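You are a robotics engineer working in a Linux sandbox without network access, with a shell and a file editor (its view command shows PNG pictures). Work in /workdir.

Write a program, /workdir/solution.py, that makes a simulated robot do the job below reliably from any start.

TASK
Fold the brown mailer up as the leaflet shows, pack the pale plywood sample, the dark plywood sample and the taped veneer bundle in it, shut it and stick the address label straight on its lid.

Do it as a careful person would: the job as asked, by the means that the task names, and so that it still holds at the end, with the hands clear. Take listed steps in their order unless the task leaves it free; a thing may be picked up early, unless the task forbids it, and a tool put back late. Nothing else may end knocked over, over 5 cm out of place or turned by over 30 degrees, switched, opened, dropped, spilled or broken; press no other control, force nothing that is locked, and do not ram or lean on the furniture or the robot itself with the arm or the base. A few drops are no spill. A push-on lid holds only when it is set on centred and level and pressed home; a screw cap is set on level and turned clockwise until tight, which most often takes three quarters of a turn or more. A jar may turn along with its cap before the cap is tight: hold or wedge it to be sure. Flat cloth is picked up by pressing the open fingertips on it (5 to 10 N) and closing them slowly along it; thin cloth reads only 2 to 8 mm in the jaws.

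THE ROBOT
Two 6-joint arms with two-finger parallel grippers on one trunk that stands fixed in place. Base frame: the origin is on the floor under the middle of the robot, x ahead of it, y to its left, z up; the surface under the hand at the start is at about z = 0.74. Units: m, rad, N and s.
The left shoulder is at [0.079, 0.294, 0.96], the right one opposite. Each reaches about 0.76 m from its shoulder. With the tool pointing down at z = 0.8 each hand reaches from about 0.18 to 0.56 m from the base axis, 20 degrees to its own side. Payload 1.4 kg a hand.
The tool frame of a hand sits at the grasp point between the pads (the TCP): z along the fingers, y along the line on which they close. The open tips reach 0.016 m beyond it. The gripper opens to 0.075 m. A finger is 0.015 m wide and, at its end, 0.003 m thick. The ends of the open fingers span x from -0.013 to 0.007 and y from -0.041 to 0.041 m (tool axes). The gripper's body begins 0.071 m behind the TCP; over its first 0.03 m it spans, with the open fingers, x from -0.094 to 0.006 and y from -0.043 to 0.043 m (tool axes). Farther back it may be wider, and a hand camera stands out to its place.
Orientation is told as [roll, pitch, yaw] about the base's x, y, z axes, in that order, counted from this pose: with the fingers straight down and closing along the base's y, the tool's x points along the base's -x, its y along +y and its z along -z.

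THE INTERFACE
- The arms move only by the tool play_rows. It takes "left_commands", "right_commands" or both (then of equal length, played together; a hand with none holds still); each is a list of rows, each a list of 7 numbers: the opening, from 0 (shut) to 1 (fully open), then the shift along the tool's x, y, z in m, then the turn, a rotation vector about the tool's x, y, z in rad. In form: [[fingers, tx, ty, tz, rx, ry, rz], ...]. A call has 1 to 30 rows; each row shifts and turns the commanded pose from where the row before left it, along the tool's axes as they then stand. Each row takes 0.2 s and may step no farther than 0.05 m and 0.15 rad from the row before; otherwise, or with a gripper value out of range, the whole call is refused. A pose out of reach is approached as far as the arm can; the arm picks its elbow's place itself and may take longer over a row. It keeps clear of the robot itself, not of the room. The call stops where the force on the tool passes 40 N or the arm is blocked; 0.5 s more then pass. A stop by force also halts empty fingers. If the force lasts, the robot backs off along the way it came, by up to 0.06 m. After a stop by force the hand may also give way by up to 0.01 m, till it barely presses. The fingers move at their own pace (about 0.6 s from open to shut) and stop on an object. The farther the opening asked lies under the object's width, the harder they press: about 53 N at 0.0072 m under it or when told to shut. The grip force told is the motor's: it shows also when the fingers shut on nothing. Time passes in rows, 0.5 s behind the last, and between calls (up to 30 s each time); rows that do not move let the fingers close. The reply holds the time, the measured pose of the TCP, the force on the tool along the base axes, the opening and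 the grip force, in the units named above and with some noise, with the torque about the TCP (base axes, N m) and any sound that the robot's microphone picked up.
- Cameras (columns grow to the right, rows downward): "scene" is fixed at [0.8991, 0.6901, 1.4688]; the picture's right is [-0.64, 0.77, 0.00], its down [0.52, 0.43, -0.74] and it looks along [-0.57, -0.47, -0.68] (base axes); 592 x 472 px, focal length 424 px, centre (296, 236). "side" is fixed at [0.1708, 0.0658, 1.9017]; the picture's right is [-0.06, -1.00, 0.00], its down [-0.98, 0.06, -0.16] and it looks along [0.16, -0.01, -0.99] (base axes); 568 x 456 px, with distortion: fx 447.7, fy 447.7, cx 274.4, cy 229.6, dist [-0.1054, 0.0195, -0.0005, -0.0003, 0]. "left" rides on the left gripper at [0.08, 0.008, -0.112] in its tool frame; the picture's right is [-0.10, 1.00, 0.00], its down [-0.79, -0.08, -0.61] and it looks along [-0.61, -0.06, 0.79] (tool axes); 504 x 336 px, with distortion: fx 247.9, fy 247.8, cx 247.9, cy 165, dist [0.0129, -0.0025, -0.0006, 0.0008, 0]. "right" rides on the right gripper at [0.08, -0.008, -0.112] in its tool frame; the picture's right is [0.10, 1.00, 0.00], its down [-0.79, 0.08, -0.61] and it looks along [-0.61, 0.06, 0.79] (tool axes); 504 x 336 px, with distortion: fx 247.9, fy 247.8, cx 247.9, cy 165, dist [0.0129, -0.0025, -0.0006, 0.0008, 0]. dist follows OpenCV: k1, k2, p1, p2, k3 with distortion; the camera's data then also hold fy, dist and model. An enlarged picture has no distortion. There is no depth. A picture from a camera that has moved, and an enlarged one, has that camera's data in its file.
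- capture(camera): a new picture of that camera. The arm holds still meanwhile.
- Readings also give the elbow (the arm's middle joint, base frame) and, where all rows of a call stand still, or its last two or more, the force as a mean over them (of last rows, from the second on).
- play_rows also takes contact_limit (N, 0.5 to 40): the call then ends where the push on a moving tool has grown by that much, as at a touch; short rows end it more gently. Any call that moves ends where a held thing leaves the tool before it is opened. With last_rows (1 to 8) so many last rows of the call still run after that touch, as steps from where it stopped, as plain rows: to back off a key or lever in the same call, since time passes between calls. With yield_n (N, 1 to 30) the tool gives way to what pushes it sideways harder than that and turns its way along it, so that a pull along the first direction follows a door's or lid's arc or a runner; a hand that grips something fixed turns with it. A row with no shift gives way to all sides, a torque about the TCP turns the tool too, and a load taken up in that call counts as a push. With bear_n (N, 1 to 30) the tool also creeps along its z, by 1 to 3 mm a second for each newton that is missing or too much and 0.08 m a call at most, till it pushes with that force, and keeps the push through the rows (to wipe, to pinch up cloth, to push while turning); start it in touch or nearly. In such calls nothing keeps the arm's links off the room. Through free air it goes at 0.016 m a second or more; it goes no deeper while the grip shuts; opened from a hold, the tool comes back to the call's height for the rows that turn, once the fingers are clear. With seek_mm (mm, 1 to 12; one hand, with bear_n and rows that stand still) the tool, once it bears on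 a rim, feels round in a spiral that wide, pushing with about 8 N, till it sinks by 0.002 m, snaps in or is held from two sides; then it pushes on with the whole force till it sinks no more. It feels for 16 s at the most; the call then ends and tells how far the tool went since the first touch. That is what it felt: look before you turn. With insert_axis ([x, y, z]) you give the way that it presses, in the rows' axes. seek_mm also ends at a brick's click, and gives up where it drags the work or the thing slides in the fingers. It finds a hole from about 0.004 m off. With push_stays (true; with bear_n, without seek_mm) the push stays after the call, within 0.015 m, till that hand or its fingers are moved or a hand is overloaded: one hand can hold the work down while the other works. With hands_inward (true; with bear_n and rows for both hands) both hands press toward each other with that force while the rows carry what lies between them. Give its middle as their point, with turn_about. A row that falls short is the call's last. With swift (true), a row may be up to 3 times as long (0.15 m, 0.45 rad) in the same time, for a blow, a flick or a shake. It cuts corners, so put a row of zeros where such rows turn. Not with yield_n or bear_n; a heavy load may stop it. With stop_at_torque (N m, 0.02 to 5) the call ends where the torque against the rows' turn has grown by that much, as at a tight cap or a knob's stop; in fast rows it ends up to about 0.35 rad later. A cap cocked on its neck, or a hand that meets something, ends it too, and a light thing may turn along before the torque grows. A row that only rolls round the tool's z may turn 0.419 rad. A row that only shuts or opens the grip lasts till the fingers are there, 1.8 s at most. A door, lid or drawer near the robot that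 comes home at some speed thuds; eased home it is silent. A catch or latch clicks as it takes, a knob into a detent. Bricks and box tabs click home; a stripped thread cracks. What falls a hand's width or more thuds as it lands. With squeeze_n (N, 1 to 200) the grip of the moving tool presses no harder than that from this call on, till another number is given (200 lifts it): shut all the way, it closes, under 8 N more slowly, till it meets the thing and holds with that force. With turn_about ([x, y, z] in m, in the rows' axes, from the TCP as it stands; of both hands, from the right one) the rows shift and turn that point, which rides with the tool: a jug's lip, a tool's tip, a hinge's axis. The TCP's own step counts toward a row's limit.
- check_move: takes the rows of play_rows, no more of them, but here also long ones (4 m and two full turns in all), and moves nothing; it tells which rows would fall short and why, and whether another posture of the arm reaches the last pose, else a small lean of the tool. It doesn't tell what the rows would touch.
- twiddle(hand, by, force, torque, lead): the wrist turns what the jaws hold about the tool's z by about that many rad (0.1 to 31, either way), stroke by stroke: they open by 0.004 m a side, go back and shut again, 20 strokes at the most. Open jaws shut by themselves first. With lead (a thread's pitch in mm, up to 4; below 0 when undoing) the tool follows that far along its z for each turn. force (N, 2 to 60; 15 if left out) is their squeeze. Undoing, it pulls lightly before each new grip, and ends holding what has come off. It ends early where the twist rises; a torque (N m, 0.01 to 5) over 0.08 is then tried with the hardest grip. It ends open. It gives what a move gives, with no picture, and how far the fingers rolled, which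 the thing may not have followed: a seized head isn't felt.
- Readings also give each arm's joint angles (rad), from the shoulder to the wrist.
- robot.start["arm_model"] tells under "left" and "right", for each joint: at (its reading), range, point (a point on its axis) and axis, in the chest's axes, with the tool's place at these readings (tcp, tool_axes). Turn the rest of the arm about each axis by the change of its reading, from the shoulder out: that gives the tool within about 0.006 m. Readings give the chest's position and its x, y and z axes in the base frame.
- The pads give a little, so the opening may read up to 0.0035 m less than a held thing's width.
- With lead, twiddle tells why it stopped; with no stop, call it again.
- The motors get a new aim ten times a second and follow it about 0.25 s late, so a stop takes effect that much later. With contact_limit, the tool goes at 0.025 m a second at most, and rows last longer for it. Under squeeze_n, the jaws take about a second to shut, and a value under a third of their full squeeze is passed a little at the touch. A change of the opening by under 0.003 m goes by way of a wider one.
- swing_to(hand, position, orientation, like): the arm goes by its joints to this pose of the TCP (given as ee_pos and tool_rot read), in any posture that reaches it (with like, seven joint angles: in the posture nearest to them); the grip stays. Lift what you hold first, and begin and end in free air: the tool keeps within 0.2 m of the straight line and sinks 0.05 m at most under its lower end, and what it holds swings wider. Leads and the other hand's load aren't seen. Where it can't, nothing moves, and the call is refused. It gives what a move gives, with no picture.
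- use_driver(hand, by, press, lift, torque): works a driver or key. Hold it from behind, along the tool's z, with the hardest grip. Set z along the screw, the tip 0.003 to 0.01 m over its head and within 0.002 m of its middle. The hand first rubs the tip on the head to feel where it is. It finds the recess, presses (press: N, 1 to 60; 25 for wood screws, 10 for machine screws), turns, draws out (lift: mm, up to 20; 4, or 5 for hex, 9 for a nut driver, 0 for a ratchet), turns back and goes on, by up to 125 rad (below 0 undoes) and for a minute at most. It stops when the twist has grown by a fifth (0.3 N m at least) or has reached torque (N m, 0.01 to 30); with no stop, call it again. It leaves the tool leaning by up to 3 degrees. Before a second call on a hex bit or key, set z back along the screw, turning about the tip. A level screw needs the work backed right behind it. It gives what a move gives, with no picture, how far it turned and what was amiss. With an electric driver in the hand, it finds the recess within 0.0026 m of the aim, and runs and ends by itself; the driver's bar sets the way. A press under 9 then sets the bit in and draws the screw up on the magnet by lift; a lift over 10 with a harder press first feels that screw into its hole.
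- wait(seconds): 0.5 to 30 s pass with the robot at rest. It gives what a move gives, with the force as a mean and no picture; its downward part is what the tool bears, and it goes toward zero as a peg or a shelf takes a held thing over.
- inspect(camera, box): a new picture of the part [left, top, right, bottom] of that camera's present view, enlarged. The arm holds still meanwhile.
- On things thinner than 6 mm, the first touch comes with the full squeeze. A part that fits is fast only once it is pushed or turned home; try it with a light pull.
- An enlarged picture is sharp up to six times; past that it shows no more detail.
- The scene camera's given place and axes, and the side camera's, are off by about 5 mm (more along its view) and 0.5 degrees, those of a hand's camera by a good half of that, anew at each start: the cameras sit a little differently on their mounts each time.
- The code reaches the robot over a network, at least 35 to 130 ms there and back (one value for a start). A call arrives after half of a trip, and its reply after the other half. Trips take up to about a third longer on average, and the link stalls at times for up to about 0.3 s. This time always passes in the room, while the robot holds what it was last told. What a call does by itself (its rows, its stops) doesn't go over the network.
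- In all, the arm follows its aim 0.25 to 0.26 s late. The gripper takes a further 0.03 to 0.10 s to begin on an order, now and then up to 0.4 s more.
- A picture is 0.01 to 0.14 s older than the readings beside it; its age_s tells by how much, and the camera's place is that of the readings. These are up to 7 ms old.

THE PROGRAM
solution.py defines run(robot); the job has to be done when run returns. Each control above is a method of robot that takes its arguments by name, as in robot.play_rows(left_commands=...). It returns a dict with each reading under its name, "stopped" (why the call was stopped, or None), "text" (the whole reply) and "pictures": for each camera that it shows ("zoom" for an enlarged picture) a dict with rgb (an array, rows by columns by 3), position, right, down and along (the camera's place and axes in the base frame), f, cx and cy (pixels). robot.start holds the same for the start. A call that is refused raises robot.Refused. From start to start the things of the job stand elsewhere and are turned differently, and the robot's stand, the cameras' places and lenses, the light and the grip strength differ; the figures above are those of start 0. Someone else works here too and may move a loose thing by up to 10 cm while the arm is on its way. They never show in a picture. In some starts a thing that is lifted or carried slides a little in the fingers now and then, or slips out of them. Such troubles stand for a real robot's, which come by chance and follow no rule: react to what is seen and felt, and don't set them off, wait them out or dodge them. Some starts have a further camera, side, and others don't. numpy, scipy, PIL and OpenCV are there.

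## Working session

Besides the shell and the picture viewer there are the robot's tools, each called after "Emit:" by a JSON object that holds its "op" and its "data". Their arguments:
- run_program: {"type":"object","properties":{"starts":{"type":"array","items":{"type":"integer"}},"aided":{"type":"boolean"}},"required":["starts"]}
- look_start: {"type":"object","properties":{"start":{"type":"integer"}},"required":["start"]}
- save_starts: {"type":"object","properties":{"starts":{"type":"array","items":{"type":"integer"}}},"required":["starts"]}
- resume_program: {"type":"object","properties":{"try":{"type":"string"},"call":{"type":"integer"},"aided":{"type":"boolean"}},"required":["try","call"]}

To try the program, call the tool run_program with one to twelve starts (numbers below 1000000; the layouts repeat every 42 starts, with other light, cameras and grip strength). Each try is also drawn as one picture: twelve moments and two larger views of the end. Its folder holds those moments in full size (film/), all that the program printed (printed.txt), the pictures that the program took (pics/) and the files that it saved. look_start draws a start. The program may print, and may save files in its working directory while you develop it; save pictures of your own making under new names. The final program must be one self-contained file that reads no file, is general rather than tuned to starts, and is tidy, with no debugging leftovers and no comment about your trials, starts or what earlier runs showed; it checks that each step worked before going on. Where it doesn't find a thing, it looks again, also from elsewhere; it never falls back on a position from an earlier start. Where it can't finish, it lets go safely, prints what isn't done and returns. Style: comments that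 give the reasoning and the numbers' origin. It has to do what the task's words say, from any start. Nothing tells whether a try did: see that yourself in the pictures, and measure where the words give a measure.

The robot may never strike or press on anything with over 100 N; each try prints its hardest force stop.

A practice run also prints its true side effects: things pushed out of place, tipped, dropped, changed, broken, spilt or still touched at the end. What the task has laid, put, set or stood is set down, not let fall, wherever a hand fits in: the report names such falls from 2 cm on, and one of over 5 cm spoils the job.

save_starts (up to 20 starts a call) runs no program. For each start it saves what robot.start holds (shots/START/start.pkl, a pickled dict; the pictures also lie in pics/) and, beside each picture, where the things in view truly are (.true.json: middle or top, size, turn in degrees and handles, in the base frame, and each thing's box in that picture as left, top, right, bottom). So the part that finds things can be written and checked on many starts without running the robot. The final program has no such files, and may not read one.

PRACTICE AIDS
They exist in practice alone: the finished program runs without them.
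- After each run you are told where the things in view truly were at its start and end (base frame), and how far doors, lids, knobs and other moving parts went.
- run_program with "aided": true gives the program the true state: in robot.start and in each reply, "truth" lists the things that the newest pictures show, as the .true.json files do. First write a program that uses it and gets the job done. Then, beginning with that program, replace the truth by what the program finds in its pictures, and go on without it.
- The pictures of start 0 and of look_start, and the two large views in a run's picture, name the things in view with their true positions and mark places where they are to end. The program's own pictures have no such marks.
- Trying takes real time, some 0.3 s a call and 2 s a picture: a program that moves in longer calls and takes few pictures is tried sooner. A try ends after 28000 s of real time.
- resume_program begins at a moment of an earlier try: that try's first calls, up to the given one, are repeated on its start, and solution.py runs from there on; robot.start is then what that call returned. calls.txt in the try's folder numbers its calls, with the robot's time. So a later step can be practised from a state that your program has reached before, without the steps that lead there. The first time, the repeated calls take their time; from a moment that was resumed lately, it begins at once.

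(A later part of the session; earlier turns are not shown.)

```bash
cd /workdir; cat tidy/t2_plan.py
```

```text
# ======================================================================================================================
# Room for the hands
# ======================================================================================================================

# An arm is a set of balls, sized after the task's figures for the gripper and its camera.
# A finger: x and z in the tool frame and the radius, which is half its thickness there.
FINGER = array([(x, z, radius) for z, radius, xs in (
    (6, 2, (5, -9)), (-4, 2.7, (4, -7, -16)), (-14, 3.7, (3, -10, -22)), (-27, 6.3, (1, -14, -28)),
    (-41, 9.5, (-2, -20, -36)), (-55, 11.5, (-5, -28, -52, -76))) for x in xs])
# The gripper's slide, its motor and the camera on its stalk: x, y, z and radius.
BODY = array([(x, y, -76, 14) for x in (-80, -56, -32, -8) for y in (-31, 0, 31)]
             + [(-44, 0, z, 32) for z in (-108, -140, -172)]
             + [(82, 0, -114, 22), (50, 0, -121, 12), (20, 0, -125, 12)], float)
WRIST_MOTOR = array([[45], [68]])  # mm along the fifth axis
ON_FOREARM, ON_UPPER_ARM = np.linspace(0, 1, 6)[:, None], array([[0.5], [0.75]])  # shares of these links
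RADIUS = np.r_[FINGER[:, 2], FINGER[:, 2], BODY[:, 3], [34] * 2, [38] * 8].astype(np.float32)
BEHIND = TIP[2] - np.r_[FINGER[:, 1], FINGER[:, 1], BODY[:, 2], [-180] * 2, [-250] * 8]  # how far behind the tips
BULK = BEHIND > 50
# The clearance that each ball wants. The tips are known best; the rest may be turned by 6 degrees about them.
WANTED = np.clip(0.11 * BEHIND, 1, 20).astype(np.float32)
# The shut fingers (x, y, z, radius): all of them, and their ends with the very tips.
SHUT = array([(x, side * radius, z, radius) for x, z, radius in FINGER for side in (1, -1)])
ENDS = array([(x, side * radius, z, radius) for x, z, radius in [(5, 13.5, 1.4), (-2, 13.5, 1.4), *FINGER[:14]]
              for side in (1, -1)], np.float32)


def balls(hand, q, jaws):
    """The centres of the balls in the base frame, for joint angles q[..., 6]."""
    p, R, points, axes = fk(hand, q)
    fingers = [np.c_[FINGER[:, 0], side * (jaws / 2 + FINGER[:, 2]), FINGER[:, 1]] for side in (1, -1)]
    upper, elbow, lower, wrist = (points[..., i:i + 1, :] for i in (1, 2, 3, 4))
    return np.concatenate([p[..., None, :] + np.vstack([*fingers, BODY[:, :3]]) @ np.swapaxes(R, -1, -2),
                           wrist - hand * WRIST_MOTOR * axes[..., 4:5, :],
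                           elbow + ON_FOREARM * (lower - elbow),
                           upper + ON_UPPER_ARM * (elbow - upper)], -2).astype(np.float32)


class Block:
    """An upright box in the base frame, given by its centre, its yaw and half its sides."""

    def __init__(self, centre, yaw, half):
        self.centre, self.half = array(centre, np.float32), array(half, np.float32)
        self.R = rot(Z, yaw).astype(np.float32)

    def away(self, P):
        return norm(np.maximum(np.abs((P - self.centre) @ self.R) - self.half, 0), axis=-1)


def half_planes(outline):
    """The outward normals of an outline's convex hull, and how far each side is from the origin."""
    hull = cv2.convexHull(array(outline, np.float32))[:, 0]
    sides = np.roll(hull, -1, 0) - hull
    normals = sides[:, ::-1] * [1, -1] / norm(sides, axis=1)[:, None]
    return normals.astype(np.float32), (normals * hull).sum(1).astype(np.float32)


HULLS = {name: half_planes(panel[3]) for name, panel in PANELS.items()}
CHEST = Block([0, 0, 885], 0, [180, 420, 60])  # the plate that the arms stand on


def distances(rig, P, angles):
    """How far the points P are from the table, from each block and from each panel."""
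    found = {"table": P[..., 2] - TABLE, **{name: block.away(P) for name, block in rig.blocks.items()}}
    columns = P.reshape(-1, 3).T
    for name, (R, shift) in fold(angles).items():
        normals, reach = HULLS[name]
        planes = rig.axes @ R @ np.c_[np.r_[normals.T, [0 * reach]], Z]  # the panel's sides, then its middle plane
        levels = rig.to_base(shift) @ planes + [*reach, 1.5]
        beyond = planes.T.astype(np.float32) @ columns - levels.astype(np.float32)[:, None]
        found[name] = (np.sqrt(np.maximum(beyond[:-1].max(0), 0) ** 2 + beyond[-1] ** 2) - 1.5).reshape(P.shape[:-1])
    return found


def room(rig, B, angles, touch=(), wanted=WANTED):
    """The least clearance of each set of balls B, as a share of what is wanted.

    touch maps the name of a panel or block to the length of the fingers' ends that may touch it.
    """
    gaps = distances(rig, B, angles)
    for name in gaps.keys() & touch:
        gaps[name][..., BEHIND < touch[name]] = 999
    return ((np.minimum.reduce(list(gaps.values())) - RADIUS) / wanted).min(-1)


def off_chest(hand, q, jaws):
    """Like room, for the robot's chest. The robot guards that by its own readings, so q is as read."""
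    return ((CHEST.away(balls(hand, q, jaws)) - RADIUS) / WANTED)[..., BEHIND < 200].min(-1)


def apart(B, other, part=BULK):
    """The gap between each arm B[k] and the other arm."""
    if not B.size:
        return np.zeros(B.shape[:-2])
    B, other = B[..., part, :], other[part]
    squares = (B * B).sum(-1)[..., None] + (other * other).sum(-1) - 2 * B @ other.T
    return (np.sqrt(np.maximum(squares, 0)) - RADIUS[part, None] - RADIUS[part]).min((-1, -2))


# Costs are squares of "what is missing / what can be borne", so that 1 is a mild fault and 10 a real risk.

def shortfall(value, wanted, bearable):
    return (np.maximum(wanted - value, 0) / bearable) ** 2


def cramp(share):
    """The cost of having this share of the wanted clearance."""
    return np.where(share < 0.3, np.inf, shortfall(share, 1.3, 0.5))


def crowd(gap):
    """The cost of this gap between the arms. The robot guards the commanded poses, which lead by centimetres."""
    return np.where(gap < 25, np.inf, shortfall(gap, 70, 25))


def rate(rig, hand, P, Rs, jaws, angles, touch=()):
    """Joint angles, balls and cost of poses with the finger tips at P; the cost is infinite where the arm can't be."""
    cal = rig.arm[hand].cal
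    Rs = rig.axes @ Rs
    Q, margin = ik(hand, rig.origin + P @ rig.axes.T - Rs @ TIP - cal[SHIFT], Rs)
    readings = Q - cal[ZEROS]
    margin = deg(np.minimum(to_limits(readings), margin + 0.05))
    B, cost = np.zeros((len(Q), len(RADIUS), 3), np.float32), np.full(len(Q), np.inf)
    ok = margin > 4
    if ok.any():  # pressing takes the wrist's command up to 18 degrees beyond its posture
        B[ok] = balls(hand, Q[ok], jaws) + cal[SHIFT].astype(np.float32)
        cost[ok] = cramp(room(rig, B[ok], angles, touch)) + shortfall(margin[ok], 18, 10)
    near_chest = (cost < np.inf) & (B[:, BEHIND < 200, 0].min(-1, initial=999) < 250)
    if near_chest.any():
        cost[near_chest] += cramp(off_chest(hand, readings[near_chest], jaws))
    return Q, B, cost


def rate_goals(rig, hand, goals, angles, touch=()):
    P, Rs = array([goal.tips() for goal in goals]), array([goal.R for goal in goals])
    return rate(rig, hand, P, Rs, goals[0].jaws, angles, touch)


def rate_ways(rig, hand, ways, cost, touches):
    """Adds to the cost of each way, which is a list of goals; touches tells for each moment what may be touched."""
    cost = array(cost, float)
    for goals, touch in zip(zip(*ways), touches):
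        cost = cost + rate_goals(rig, hand, goals, rig.angles, touch)[2]
    return cost


# ======================================================================================================================
# Planning a step: a list of stages, the poses that a hand may have at each, and the cheapest chain of them
# ======================================================================================================================

# Tool axes that point anywhere from down to nearly level, some 12 degrees apart.
POSES = array([aim(tilt, azimuth, roll) for tilt in range(0, 85, 12)
               for azimuth in np.arange(0, 360, 360 / max(1, round(30 * np.sin(rad(tilt)))))
               for roll in range(0, 360, 15)])


class Stage:
    """The shut finger tips are at p, in any of the POSES, while the creases have these angles.

    liking gives a further cost for tool axes. A fresh stage needn't be near the one before.
    """

    jaws = 0
    fresh = False

    def __init__(self, p, angles, touch=(), liking=None):
        self.p, self.angles, self.touch, self.liking = array(p, float), angles, touch, liking

    def place(self, Rs):
        """The place of the tips and the further cost, for each of these tool axes."""
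        return self.p + 0 * Rs[:, 0], self.liking(Rs) if self.liking else np.zeros(len(Rs))

    def poses(self, rig, hand):
        Rs = POSES[ik(hand, rig.to_base(self.p) - rig.axes @ POSES @ TIP, rig.axes @ POSES)[1] > 0]
        P, cost = self.place(Rs) if len(Rs) else (Rs[:, 0], array([]))
        return P, Rs, cost


class Contact(Stage):
    """The shut fingers lie against a panel's outer face at its point x, y, or gap short of it.

    They may touch with their flank, as long as that keeps the tips within 13 mm of the face.
    """

    def __init__(self, name, x, y, angles, gap=0):
        self.R, shift = fold(angles)[name]
        self.name, self.spot, self.normal, self.gap = name, array([x, y, 0]), self.R[:, 2], gap
        super().__init__(self.R @ self.spot + shift, angles, {name: 60})

    def standoff(self, Rs):
        """How far the tips are from the face when the fingers touch it."""
        P = (self.spot + (ENDS[:, :3] - TIP) @ np.swapaxes(self.R.T @ Rs, 1, 2)).astype(np.float32).reshape(-1, 3)
        radii = np.tile(ENDS[:, 3], len(Rs))
        normals, reach = HULLS[self.name]
        over_panel = (normals @ P[:, :2].T - reach[:, None]).max(0) < radii
        return np.where(over_panel, P[:, 2] + radii, 0).reshape(len(Rs), -1).max(1, initial=0)

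    def place(self, Rs):
        off = self.standoff(Rs)
        return self.p - (off + self.gap)[:, None] * self.normal, np.where(off < 13, shortfall(4, off, 3.9), np.inf)


class Posed(Stage):
    """A stage of a step that has a few fixed ways of being done; there is a goal and a cost for each way."""

    def __init__(self, goals, angles, touch=(), cost=0):
        super().__init__(goals[0].p, angles, touch)
        self.goals, self.jaws, self.cost = goals, goals[0].jaws, cost + np.zeros(len(goals))

    def poses(self, rig, hand):
        return array([goal.tips() for goal in self.goals]), array([goal.R for goal in self.goals]), self.cost


class Plan:
    """The hand that works and its goal at each stage, and the goal with which the other hand holds the mailer."""

    def __init__(self, cost=np.inf, hand=None, stages=(), goals=(), holder=None):
        self.cost, self.hand, self.stages, self.goals, self.holder = cost, hand, stages, goals, holder


def choices(rig, hand, stages):
    """For each stage: this hand's 400 best goals, their balls and cost, and the cost of coming from each goal before.

    None if the hand has no goal at some stage.
    """
    found, before = [], None
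    for stage in stages:
        P, Rs, liking = stage.poses(rig, hand)
        index = np.flatnonzero(liking < np.inf)
        Q, B, cost = rate(rig, hand, P[index], Rs[index], stage.jaws, stage.angles, stage.touch)
        cost += liking[index]
        best = np.argsort(cost)[:min(400, (cost < np.inf).sum())]
        if not len(best):
            return None
        index, wrists = index[best], Q[best, 3:]
        goals = [stage.goals[i] if isinstance(stage, Posed) else Goal(P[i], Rs[i]) for i in index]
        if before is None:
            moves = None
        elif stage.fresh:
            moves = np.zeros((len(before[0]), len(index)))
        else:
            if isinstance(stage, Posed):  # the hand keeps to one way
                moves = np.where(before[0][:, None] == index, 0, np.inf)
            else:  # it turns little between stages, since its tips would slip on the card
                turn = deg(np.arccos(np.clip((before[1].reshape(-1, 9) @ Rs[index].reshape(-1, 9).T - 1) / 2, -1, 1)))
                moves = np.where(turn < 33, turn / 30 + (turn / 25) ** 2, np.inf)
            swing = np.abs(before[2][:, None] - wrists).max(-1)  # the wrist mustn't flip on the way
            moves += np.where(swing < 1.2, shortfall(0.4, swing, 0.25), np.inf)
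        found.append((goals, B[best], cost[best], moves))
        before = index, Rs[index], wrists
    return found


def chain(options, other=None):
    """The cheapest way through the choices (Viterbi), clear of the other arm's balls: its cost and its goals."""
    total, origins = None, []
    for _, B, cost, moves in options:
        if moves is not None:
            arrivals = total[:, None] + moves
            origins.append(arrivals.argmin(0))
            cost = cost + arrivals.min(0)
        total = cost.copy()
        if other is not None:
            ok = total < np.inf
            total[ok] += crowd(apart(B[ok], other))
    way = [total.argmin()]
    for origin in origins[::-1]:
        way.append(origin[way[-1]])
    return total.min(), [option[0][i] for option, i in zip(options, way[::-1])]


def plan_solo(rig, stages):
    """The best plan for one hand alone."""
    best = Plan()
    for hand in NAME:
        options = choices(rig, hand, stages)
        if options:
            cost, goals = chain(options)
            if cost < best.cost:
                best = Plan(cost, hand, stages, goals)
    return best


def plan_team(rig, stages, holds, best=Plan()):
    """The best plan in which the other hand holds the mailer, which is too light to stay put; or else `best`.

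    holds(rig, hand, stages) lists the ways to hold as (cost, goal, balls), the cheapest first.
    """
    for hand in NAME:
        options = choices(rig, hand, stages)
        unhindered = chain(options)[0] if options else np.inf
        if unhindered >= best.cost:
            continue
        for hold_cost, holder, B in holds(rig, -hand, stages):
            if hold_cost + unhindered >= best.cost:
                break
            cost, goals = chain(options, B)
            if hold_cost + cost < best.cost:
                best = Plan(hold_cost + cost, hand, stages, goals, holder)
    return best


def all_angles(stages):
    return list({str(stage.angles): stage.angles for stage in stages}.values())


# Where the open finger tips may press on the base (3 mm of card and half a tip), and how they may lean.
SPOTS = array([(x, y, 4.5) for x in (-66, -44, -22, 0, 22, 44, 66) for y in (-44, -22, 0, 22, 33, 44)])
LEANS = array([aim(tilt, azimuth, roll) for tilt in (0, 14, 26, 36, 46, 52) for azimuth in range(0, 360, 15)
               for roll in (0, 180) if tilt or not roll])


def by_pressing(liking):
    """Holds in which the parted finger tips press on the base; liking(P, jaws) is the cost of places and openings."""
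    def holds(rig, hand, stages):
        states = sorted(all_angles(stages), key=lambda angles: -sum(angles.values()))
        # A folded ear may swing 20 degrees farther in.
        states.append({name: a + 20 * (name[1:] in ("fe", "be") and a > 45) for name, a in states[0].items()})
        worker = array([rig.to_base(stage.p) for stage in stages], np.float32)
        P, Rs = np.repeat(SPOTS, len(LEANS), 0), np.tile(LEANS, (len(SPOTS), 1, 1))
        found = []
        for jaws in (40, 56, 72):
            _, B, cost = rate(rig, hand, P, Rs, jaws, states[0], {"base": 20})
            cost += liking(P, jaws) + (1 + Rs[:, 2, 2]) * 8
            ok = np.flatnonzero(cost < np.inf)
            to_worker = (norm(B[ok][:, BULK, None] - worker, axis=-1).min(-1) - RADIUS[BULK]).min(-1)
            cost[ok] += shortfall(to_worker, 110, 25)
            ok = ok[np.argsort(cost[ok])[:500]]
            worst = np.max([cramp(room(rig, B[ok], angles, {"base": 20})) for angles in states], 0)
            found += [(cost[i] + 2 * w, Goal(P[i], Rs[i], jaws), B[i]) for i, w in zip(ok, worst) if w < np.inf]
        unlike = []
        for hold in sorted(found, key=lambda hold: hold[0]):
            if all(np.abs(hold[2] - other[2])[BEHIND < 200].max() > 45 for other in unlike):
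                unlike.append(hold)
            if len(unlike) == 40:
                break
        return unlike

    return holds


class Handle:
    """A grip from above on the front wall or a back ear, by which its wall is set to the angles `up`.

    The grip is at the panel's point x, y; the hand leans in the panel's plane and has its camera on this side.
    """

    def __init__(self, name, up, x, y, lean, camera):
        self.name, self.up, self.x, self.y, self.lean, self.camera = name, up, x, y, lean, camera
        self.wall = "fw" if name == "fw" else "bw"

    def goal(self, angles, jaws=0, back=0, force=(0, 0, 0)):
        outward = -1 if self.name == "fw" else 1
        panel, shift = fold(angles)[self.name]
        R = rot(panel[:, 2], np.sign(self.x) * self.lean) @ frame(-outward * panel[:, 1], self.camera * panel[:, 0])
        goal = Goal(panel @ [self.x, outward * self.y, 1.5] + shift - back * R[:, 2], R, jaws, force)
        goal.handle = self
        return goal

    def eased(self, angles):
        """Three sets of angles through which the wall is let back to where it will rest."""
        top = bent(angles, **self.up)
        if self.name == "fw":
            return [bent(top, fw=min(top["fw"], max(angles["fw"], 87)))] * 3
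        return [bent(top, bw=a) for a in np.linspace(top["bw"], max(angles["bw"], sprung(top["bw"])), 3)]

    def path(self, angles, jaws=3):
        """Pairs of goal and angles: above the grip, at it, up with the wall in steps of 18 degrees, and twice away."""
        count = int(abs(self.up[self.wall] - angles[self.wall]) / 18) + 1
        first, *rising = [bent(angles, **{k: angles[k] + (a - angles[k]) * i / count for k, a in self.up.items()})
                          for i in range(count + 1)]
        return ([(self.goal(first, 28, back), first) for back in (55, 0)]
                + [(self.goal(state, jaws), state) for state in rising]
                + [(self.goal(state, 28, 55), state) for state in self.eased(angles)[::2]])


def handle_stages(angles, name, up):
    """The stages of taking a handle. Grips are some 25 mm below the upper edge, and upright hands are liked best."""
    if name == "fw":
        spots = [(x, 98, abs(x) / 40 - 0.8) for x in (-62, -32, 32, 62)]
        leans, upright = range(-50, 51, 10), 0
    else:
        spots = [(sign_of(name) * x, y, cost) for x, y, cost in ((132, 98, 0), (142, 96, 0.2), (143, 83, 0.5))]
        leans, upright = range(-130, 31, 5), (angles["bw"] + up["bw"]) / 2 - 90
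    paths, costs = zip(*[(Handle(name, up, x, y, lean, camera).path(angles), cost + ((lean - upright) / 40) ** 2)
                         for x, y, cost in spots for lean in leans for camera in (1, -1) if abs(lean - upright) < 60])
    return [Posed([path[i][0] for path in paths], state, {name: 60}, array(costs) / len(paths[0]))
            for i, (_, state) in enumerate(paths[0])]


def by_handle(name, up):
    """Holds in which a hand grips a Handle."""
    def holds(rig, hand, stages):
        own = handle_stages(rig.angles, name, up)
        rated = [rate_goals(rig, hand, stage.goals, stage.angles, stage.touch) for stage in own]
        worst = np.max([cost for _, _, cost in rated], 0)
        ok = np.flatnonzero(worst < np.inf)
        if not len(ok):
            return []
        _, B, cost = rated[-3]  # with the wall up
        for angles in all_angles(stages):
            cost[ok] = np.maximum(cost[ok], cramp(room(rig, B[ok], bent(angles, **up), {name: 60})))
        cost += worst + own[0].cost * len(own)
        return [(cost[i], own[-3].goals[i], B[i]) for i in np.argsort(cost)[:30] if cost[i] < np.inf]

    return holds


def front_up(angle=87):
    """The front wall as a handle. Beyond 88 degrees the lower edges of its ears jam on the base."""
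    return "fw", {"fw": angle, "tilt": 0}


def back_up(ear, angle):
    """A folded back ear as a handle for the back wall."""
    return ear, {"bw": angle, ear: 88}


# ======================================================================================================================
# Travelling through free air
# ======================================================================================================================

def travel(rig, hand, goal, jaws=None, load=0):
    """Takes a hand to a goal or posture: straight by the joints if that is clear, else by one or two other postures.

    load is the radius of what the hand carries.
    """
    arm, other = rig.arm[hand], rig.balls(-hand)
    jaws = arm.jaws if jaws is None else jaws
    start, end = arm.q, rig.solve(hand, goal)[0] if isinstance(goal, Goal) else goal
    shares = np.linspace(0, 1, 17)[1:-1, None]
    random = np.random.default_rng(0)

    def clearance(Q):
        widest = max(jaws, arm.jaws)
        B = arm.balls_at(Q, widest)
        least = np.minimum.reduce([room(rig, B, rig.angles, wanted=np.maximum(WANTED, for_tips)),
                                   off_chest(hand, Q, widest), (apart(B, other, BEHIND > 15) - 10) / 45])
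        if load:
            p, R, _, _ = fk(hand, Q + arm.cal[ZEROS])
            gaps = distances(rig, (p + R @ TIP + arm.cal[SHIFT]).astype(np.float32), rig.angles)
            least = np.minimum(least, (np.minimum.reduce(list(gaps.values())) - load) / 10)
        return least

    def is_clear(q0, q1, at_q0=2, at_q1=2):
        """Near an end that has less room than is enough, the way only has to gain room as it leaves that end."""
        gain = enough * 2.5 * np.abs(q1 - q0).max(-1)
        needed = np.minimum(np.minimum(at_q0 - 0.1 + shares * gain, at_q1 - 0.1 + (1 - shares) * gain), enough)
        return (clearance(q0 + shares[..., None] * (q1 - q0)) >= needed).all(0)

    def detour():
        """Random postures round the straight way, mostly above it; the shortest clear way through them."""
        V = start + random.random((500, 1)) * (end - start)
        V = V + random.normal(0, 1, (500, 6)) * random.uniform(0.1, 0.7, (500, 1)) - [0, 0.2, 0.2, 0, 0, 0]
        V = np.clip(V, LIMITS[:, 0] + 0.1, LIMITS[:, 1] - 0.1)
        V = V[clearance(V) > enough][:160]
        firsts, lasts = np.flatnonzero(is_clear(start, V, at_start)), np.flatnonzero(is_clear(V, end, 2, at_end))
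        pairs = sorted((norm(start - V[i]) + norm(V[i] - V[j]) + norm(V[j] - end) + 0.3 * (i != j), i, j)
                       for i in firsts for j in lasts)
        return next(([V[i], V[j], end] for _, i, j in pairs[:150] if i == j or is_clear(V[[i]], V[[j]])[0]), None)

    # A moving arm cuts corners, so even its tips want 9 mm. Less room is taken only where there is no more.
    for enough, for_tips in [(2.6, 9)] * rig.wary + [(1.6, 9), (1.1, 9), (0.7, 9), (0.7, 1)]:
        at_start, at_end = clearance(array([start, end]))
        way = [end] if is_clear(start[None], end[None], at_start, at_end)[0] else detour()
        if way:
            break
    else:
        raise Blocked(f"the {NAME[hand]} hand finds no clear way")
    rig.go_by_joints({hand: way}, jaws)
    if arm.astray or np.abs(arm.measured - arm.q).max() > 0.025:  # twice what friction leaves
        rig.anchor(hand)


def in_turn(rig):
    """The order in which the hands leave: the upper one first, but before that an arm in the other's parking place."""
    return sorted(NAME, key=lambda hand: (apart(balls(hand, WATCH, 75), rig.balls(-hand), BEHIND > 15) < 80,
                                          -rig.at(hand)[2]))


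def park(rig, *hands):
    """Takes the hands to where their cameras watch the mailer."""
    for hand in hands or in_turn(rig):
        arm = rig.arm[hand]
        if np.abs(arm.q - WATCH).max() > 0.001:
            travel(rig, hand, WATCH, 0 if rig.label_plan and hand == RIGHT else 75)
        if arm.astray or np.abs(arm.measured - arm.q).max() > 0.02:
            rig.anchor(hand)


def make_room_for(rig, hand):
    """The other hand gets out of the way of one that works alone."""
    if np.abs(rig.arm[-hand].q - AWAY).max() > 0.001:
        travel(rig, -hand, AWAY, 75)


def backed(rig, hand, goal, far):
    """The goal drawn back along the fingers, or more upward and homeward where the arm can't follow that."""
    home = rig.axes.T @ unit((shoulder(hand) - rig.origin) * [1, 1, 0])
    back = -goal.R[:, 2]
    ways = [goal.by(*far * unit(direction)) for direction in (back, Z + back, Z, Z + 0.5 * home, Z + home)]
    return max(ways, key=lambda way: min(0.05, rig.solve(hand, way)[1]))
```

```bash
cd /workdir; cat src/vis.py
```

```text
# ---- pictures ----
CARD=3.
SLOTS=[[(sx*95.4,sy*20),(sx*99.8,sy*20),(sx*99.8,sy*45.5),(sx*95.4,sy*45.5)] for sx in(1,-1) for sy in(1,-1)]
def inside(poly,P):
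    a=A(poly,float); b=np.roll(a,-1,0); d=b-a; y=P[:,1:2]
    return (((a[:,1]>y)!=(b[:,1]>y))&(P[:,0:1]<a[:,0]+(y-a[:,1])*d[:,0]/np.where(d[:,1]==0,1e-9,d[:,1]))).sum(1)%2==1
def on_card(P): return np.any([inside(p[3],P) for p in PANELS.values()],0)&~np.any([inside(s,P) for s in SLOTS],0)
def outline(step=5):
    """points along each panel's border: panel number, place, outward normal, and whether a crease runs there"""
    rows=[]
    for i,(n,(_,_,_,poly)) in enumerate(PANELS.items()):
        for ring in [poly]+(SLOTS if n=='base' else []):
            for a,b in zip(A(ring,float),np.roll(A(ring,float),-1,0)):
                L=norm(b-a)
                if L<3: continue
                k=max(1,int(L/step)); P=a+(b-a)*((np.arange(k)+.5)/k)[:,None]; o=A([b[1]-a[1],a[0]-b[0]])/L
                if inside(ring,P[:1]+.3*o)[0]==(ring is poly): o=-o
                rows.append(np.c_[np.full(k,i),P,np.tile(o,(k,1)),on_card(P+1.2*o)])
    r=np.vstack(rows); return r[:,0].astype(int),np.c_[r[:,1:3],0*r[:,0]],np.c_[r[:,3:5],0*r[:,0]],r[:,5]>0
EDGE_PANEL,EDGE_AT,EDGE_OUT,EDGE_CREASE=outline()
GREEN=A([98,123,100.])
class View:
    def __init__(s,pic):
        rgb=pic['rgb'].astype(np.float32); s.p=A(pic['position'])*1000; s.R=frame(pic['along'],pic['right'])
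        s.f=A([pic['f'],pic.get('fy',pic['f'])]); s.c=A([pic['cx'],pic['cy']]); s.k=pic.get('dist',np.zeros(5))
        c=rgb[::4,::4].reshape(-1,3); c=c[(c[:,1]>1.1*c[:,0])&(c[:,1]>1.05*c[:,2])&(c[:,1]>45)]
        s.rgb=rgb*(GREEN/np.median(c,0) if len(c)>150 else np.ones(3)).astype(np.float32); s.soft=cv2.GaussianBlur(s.rgb,(0,0),.7)
        s.spread=np.r_[[rad(.5)]*3,5,5,5]
    def pixel(s,P,pose=None):
        R,p=pose or (s.R,s.p); d=(P-p)@R; U=(d[...,:2]/np.maximum(d[...,2:],5)).clip(-1.6,1.6); k=s.k
        if not k[0]: return U*s.f+s.c
        x,y=U[...,0],U[...,1]; r=x*x+y*y; g=1+k[0]*r+k[1]*r*r
        return np.stack([x*g+2*k[2]*x*y+k[3]*(r+2*x*x),y*g+k[2]*(r+2*y*y)+2*k[3]*x*y],-1)*s.f+s.c
    def sample(s,U,im=None): return cv2.remap(s.soft if im is None else im,U[...,0].astype(np.float32),U[...,1].astype(np.float32),cv2.INTER_LINEAR,borderMode=cv2.BORDER_REPLICATE)
    def within(s,U,m=3): h,w=s.rgb.shape[:2]; return (U[...,0]>m)&(U[...,0]<w-1-m)&(U[...,1]>m)&(U[...,1]<h-1-m)
    def shows(s,P,U): return s.within(U)&((P-s.p)@s.R[:,2]>.55*norm(P-s.p,axis=-1))&(s.sample(U[None] if U.ndim==2 else U,s.open).reshape(U.shape[:-1])>0)
    def moved(s,x): return expm(x[:3])@s.R,s.p+x[3:]
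    def across(s,U,n,L):
        """colours on lines across edge points U, in half pixels: offsets, the fall of red there, and the colours 3 px before and behind"""
        o=np.arange(-L-3,L+3.1,.5); W=U[:,None]+o[:,None]*n[:,None]; C=s.sample(W)
        return o[6:-6],C[:,4:-8]-C[:,8:-4],C[:,:-12],C[:,12:],s.within(W[:,6:-6])
def light(c): return c[...,0]+c[...,1]+c[...,2]+30
def warmth(c): return (c[...,0]-c[...,1])/light(c)
def yellowness(c): return (c[...,0]-c[...,2])/light(c)
def is_card(c): return (warmth(c)>.01)&(yellowness(c)>.065)&(c[...,0]>70)
def is_table(c): return (warmth(c)<-.04)&(c[...,1]>1.08*c[...,2])
def normals(v,P,T,out,pose):
    U=v.pixel(P,pose); t=v.pixel(P+T,pose)-U; n=t[:,::-1]*[1,-1]/np.maximum(norm(t,axis=1),1e-6)[:,None]
    return U,n*np.sign(((v.pixel(P+out,pose)-U)*n).sum(1))[:,None]
def peaks(o,g,ok,L,least):
    """where on each line the step g is strongest, nearer ones preferred, and which lines have a step at all"""
    sc=np.where(ok,g,0)*np.exp(-.5*(o/L)**2); j=np.clip(sc.argmax(1),1,len(o)-2); i=np.arange(len(j)); a,b,c=g[i,j-1],g[i,j],g[i,j+1]
    return o[j]+.5*np.clip(.5*(a-c)/np.minimum(a-2*b+c,-1e-6),-1,1),sc[i,j]>least
def settle(res,x,prior,scale,rounds=4):
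    """robust least squares; prior is the information on x about 0. Gives x, the residuals and the information that they add"""
    step=1e-3/np.sqrt(np.diag(prior)); r=res(x); J=np.stack([(res(x+e*h)-r)/h for e,h in zip(np.eye(len(x)),step)],1); dx=0*x
    for _ in range(rounds):
        w=.25/(1+((r+J@dx)/scale)**2)**1.5/scale**2; H=J.T@(J*w[:,None]); dx=-np.linalg.solve(H+prior,J.T@(w*r)+prior@x)
    return x+dx,r+J@dx,H
def placed(pose): return rot(Z,pose[2]),A([pose[0],pose[1],TABLE])
def flat_edges(v,P,O,pose,L):
    U,n=normals(v,P,np.cross(Z,O),O,pose); o,fall,a,b,ok=v.across(U,n,L)
    d,good=peaks(o,fall[...,0]/(a[...,0]+20),ok&is_card(a)&(is_table(b)|(is_card(b)&(L<5))),L,.06)
    return good,(U+d[:,None]*n)[good],n[good]
def sight(v,pose,prior,L=32):
    """where the camera must be to see the flat blank as it does: the change of its pose, the information on that, and the edge points that fit"""
    M,c=placed(pose); P=(EDGE_AT[~EDGE_CREASE]+CARD*Z)@M.T+c; O=EDGE_OUT[~EDGE_CREASE]@M.T; x=np.zeros(6)
    for l in[l for l in(32,32,24,16,10,6,4,3,3) if l<=L]:
        good,E,n=flat_edges(v,P,O,v.moved(x),l)
        x,r,H=settle(lambda x:((v.pixel(P[good],v.moved(x))-E)*n).sum(1),x,prior,max(.5,l/4))
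    return x,H,int((abs(r)<.7).sum())
def find_flat(views):
    """pose of the flat blank: its shape is slid and turned over the pictures laid on the table, then fitted to the edges"""
    px=5; g=np.stack(np.meshgrid(np.arange(-100,1000,px),np.arange(-650,650,px),[TABLE],indexing='ij'),-1)[:,:,0]; votes=0
    for v in views: U=v.pixel(g); c=v.sample(U); votes=votes+(is_card(c)*1.-is_table(c))*(v.within(U)&((g-v.p)@v.R[:,2]>50))
    t=np.stack(np.meshgrid(*[np.arange(-350,351,px)]*2,indexing='ij'),-1); shape=on_card(t.reshape(-1,2)*1.).reshape(t.shape[:2]).astype(np.float32)
    shape=2*shape-cv2.dilate(shape,np.ones((13,13))); mid=len(t)//2; best=[]
    for yaw in range(0,360,3):
        m=cv2.matchTemplate(np.clip(votes,-1,1).astype(np.float32),cv2.warpAffine(shape,cv2.getRotationMatrix2D((mid,mid),yaw,1),shape.shape),cv2.TM_CCORR)
        i,j=np.unravel_index(m.argmax(),m.shape); best.append((m.max()/np.abs(shape).sum(),*g[i+mid,j+mid,:2],(yaw+270)%360-270))
    score,*pose=max(best); pose=A(pose,float); x=np.zeros(3+6*len(views)); prior=np.diag(1/np.concatenate([[20,20,5]]+[v.spread for v in views])**2)
    def points(x): M,c=placed(pose+x[:3]); return (EDGE_AT[~EDGE_CREASE]+CARD*Z)@M.T+c,EDGE_OUT[~EDGE_CREASE]@M.T
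    for L in(24,16,10,6,4,3):
        found=[flat_edges(v,*points(x),v.moved(d),L) for v,d in zip(views,x[3:].reshape(-1,6))]
        def res(x): P=points(x)[0]; return np.concatenate([((v.pixel(P[k],v.moved(d))-E)*n).sum(1) for v,d,(k,E,n) in zip(views,x[3:].reshape(-1,6),found)])
        x,r,_=settle(res,x,prior,max(.5,L/4))
    return pose+x[:3],score,int((abs(r)<.7).sum())
def finger_outline():
    """points, directions and outward sides of the open fingers' outline as the hand's camera sees it (tool frame)"""
    rows=[]
    for s in(1,-1):
        face=[(x,37.5*s,z) for x,z in((5.5,14.1),(-2.7,14.5),(-6.7,11.5),(-15.2,2),(-26,-14.2),(-36,-29.6))]
        back=[(7.5,(37.5+t)*s,z) for t,z in((1.6,14.6),(3.7,5.6),(5.3,-4.4),(7.2,-14.4),(13.6,-29.4),(19.9,-44.4))]
        for line,out in((face,(0,-s,0)),(back,(0,s,0)),([(6.9,39.4*s,13.8),(6.9,38.2*s,13.8)],(1,0,1))):
            rows+=[np.r_[a+(b-a)*u,unit(b-a),out] for a,b in zip(A(line),A(line)[1:]) for u in(.125,.375,.625,.875)]
    return np.split(A(rows),3,1)
FINGER_AT,FINGER_DIR,FINGER_OUT=finger_outline()
def seat(v,h):
    """how the camera sits on its mount, from the open fingers' outline, and the information on that"""
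    Rm,pm=mount(h); pose=lambda x:(expm(x[:3])@Rm,pm+x[3:]); x=np.zeros(6)
    for L in(16,10,6,3,3):
        U,n=normals(v,FINGER_AT,FINGER_DIR,FINGER_OUT,pose(x)); o,fall,a,b,_=v.across(U,n,L)
        d,good=peaks(o,-fall.mean(-1),(is_card(b)|is_table(b))&(b.max(-1)>1.4*a.max(-1)),L,7); E=(U+d[:,None]*n)[good]
        x,r,H=settle(lambda x:((v.pixel(FINGER_AT[good],pose(x))-E)*n[good]).sum(1),x,np.diag(1/SPREAD[28:]**2),max(.7,L/4))
    return x,H,int((abs(r)<.7).sum())
def read_joints(v,h): Rm,pm=mount(h); R=v.R@Rm.T; return ik(h,v.p-R@pm,R)[0]
def camera_slopes(h,q,play,cal):
    """the camera's true pose, and how it turns and shifts with each hidden error"""
    R,p=true_camera(h,q,play,cal); step=[true_camera(h,q,play,cal+e*1e-3) for e in np.diag(SPREAD)]
    return R,p,np.stack([np.r_[logm(a@R.T),b-p]/1e-3 for a,b in step],1)
def learn(arm,v,pose):
    """one picture of the flat blank improves the arm's hidden errors (a Kalman step, in units of their spread); False if it doesn't fit"""
    v.R,v.p,J=camera_slopes(arm.h,v.q,v.play,arm.cal); noise=np.diag(np.r_[[.001]*3,[.3]*3]**2); C=J@arm.doubt@J.T+noise
    x,H,n=sight(v,pose,np.linalg.inv(C)); odd=x@np.linalg.solve(C,x); log('  learn',n,round(odd),deg(x[:3]),x[3:])
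    if n<60 or odd>40: return False
    R,p=v.moved(x); W=np.linalg.inv(np.eye(6)+H@noise)@H; x=np.linalg.solve(H+1e-9*np.linalg.inv(C),(H+np.linalg.inv(C))@x); info=np.linalg.inv(arm.doubt)+J.T@W@J; g=J.T@W@x
    m,Hm,k=seat(v,arm.h)
    if k>50: D=np.diag(SPREAD)[28:]; info=info+D.T@Hm@D/4; g=g+D.T@Hm@(m-arm.cal[28:])/4
    arm.doubt=np.linalg.inv(info); arm.cal=arm.cal+SPREAD*(arm.doubt@g); v.R,v.p=R,p
    return True
AWAY=A([-.2,.2,1.3,1.5,1.57,0]); WATCH=ik(RIGHT,A([275.,-262,1020])-aim(30,60)@TIP,aim(30,60))[0]
LOOKS=A([[-.1,.35,1.84,1.1,1.04,-.32],[.07,-.38,2.24,.76,1.08,-.61],[.34,-.22,2.79,-.41,1.3,-1.46],[1.01,.29,2.25,-.19,2,-1.45],[.68,.45,1.86,.32,1.86,-1.55],
         [.74,.98,.82,1.1,1.25,-1.14],[1.03,.49,1.62,1.25,2.02,-.27],[.96,.95,.82,1.37,1.92,1.13],[.28,.27,2.29,-.13,1.18,1.81]])
```

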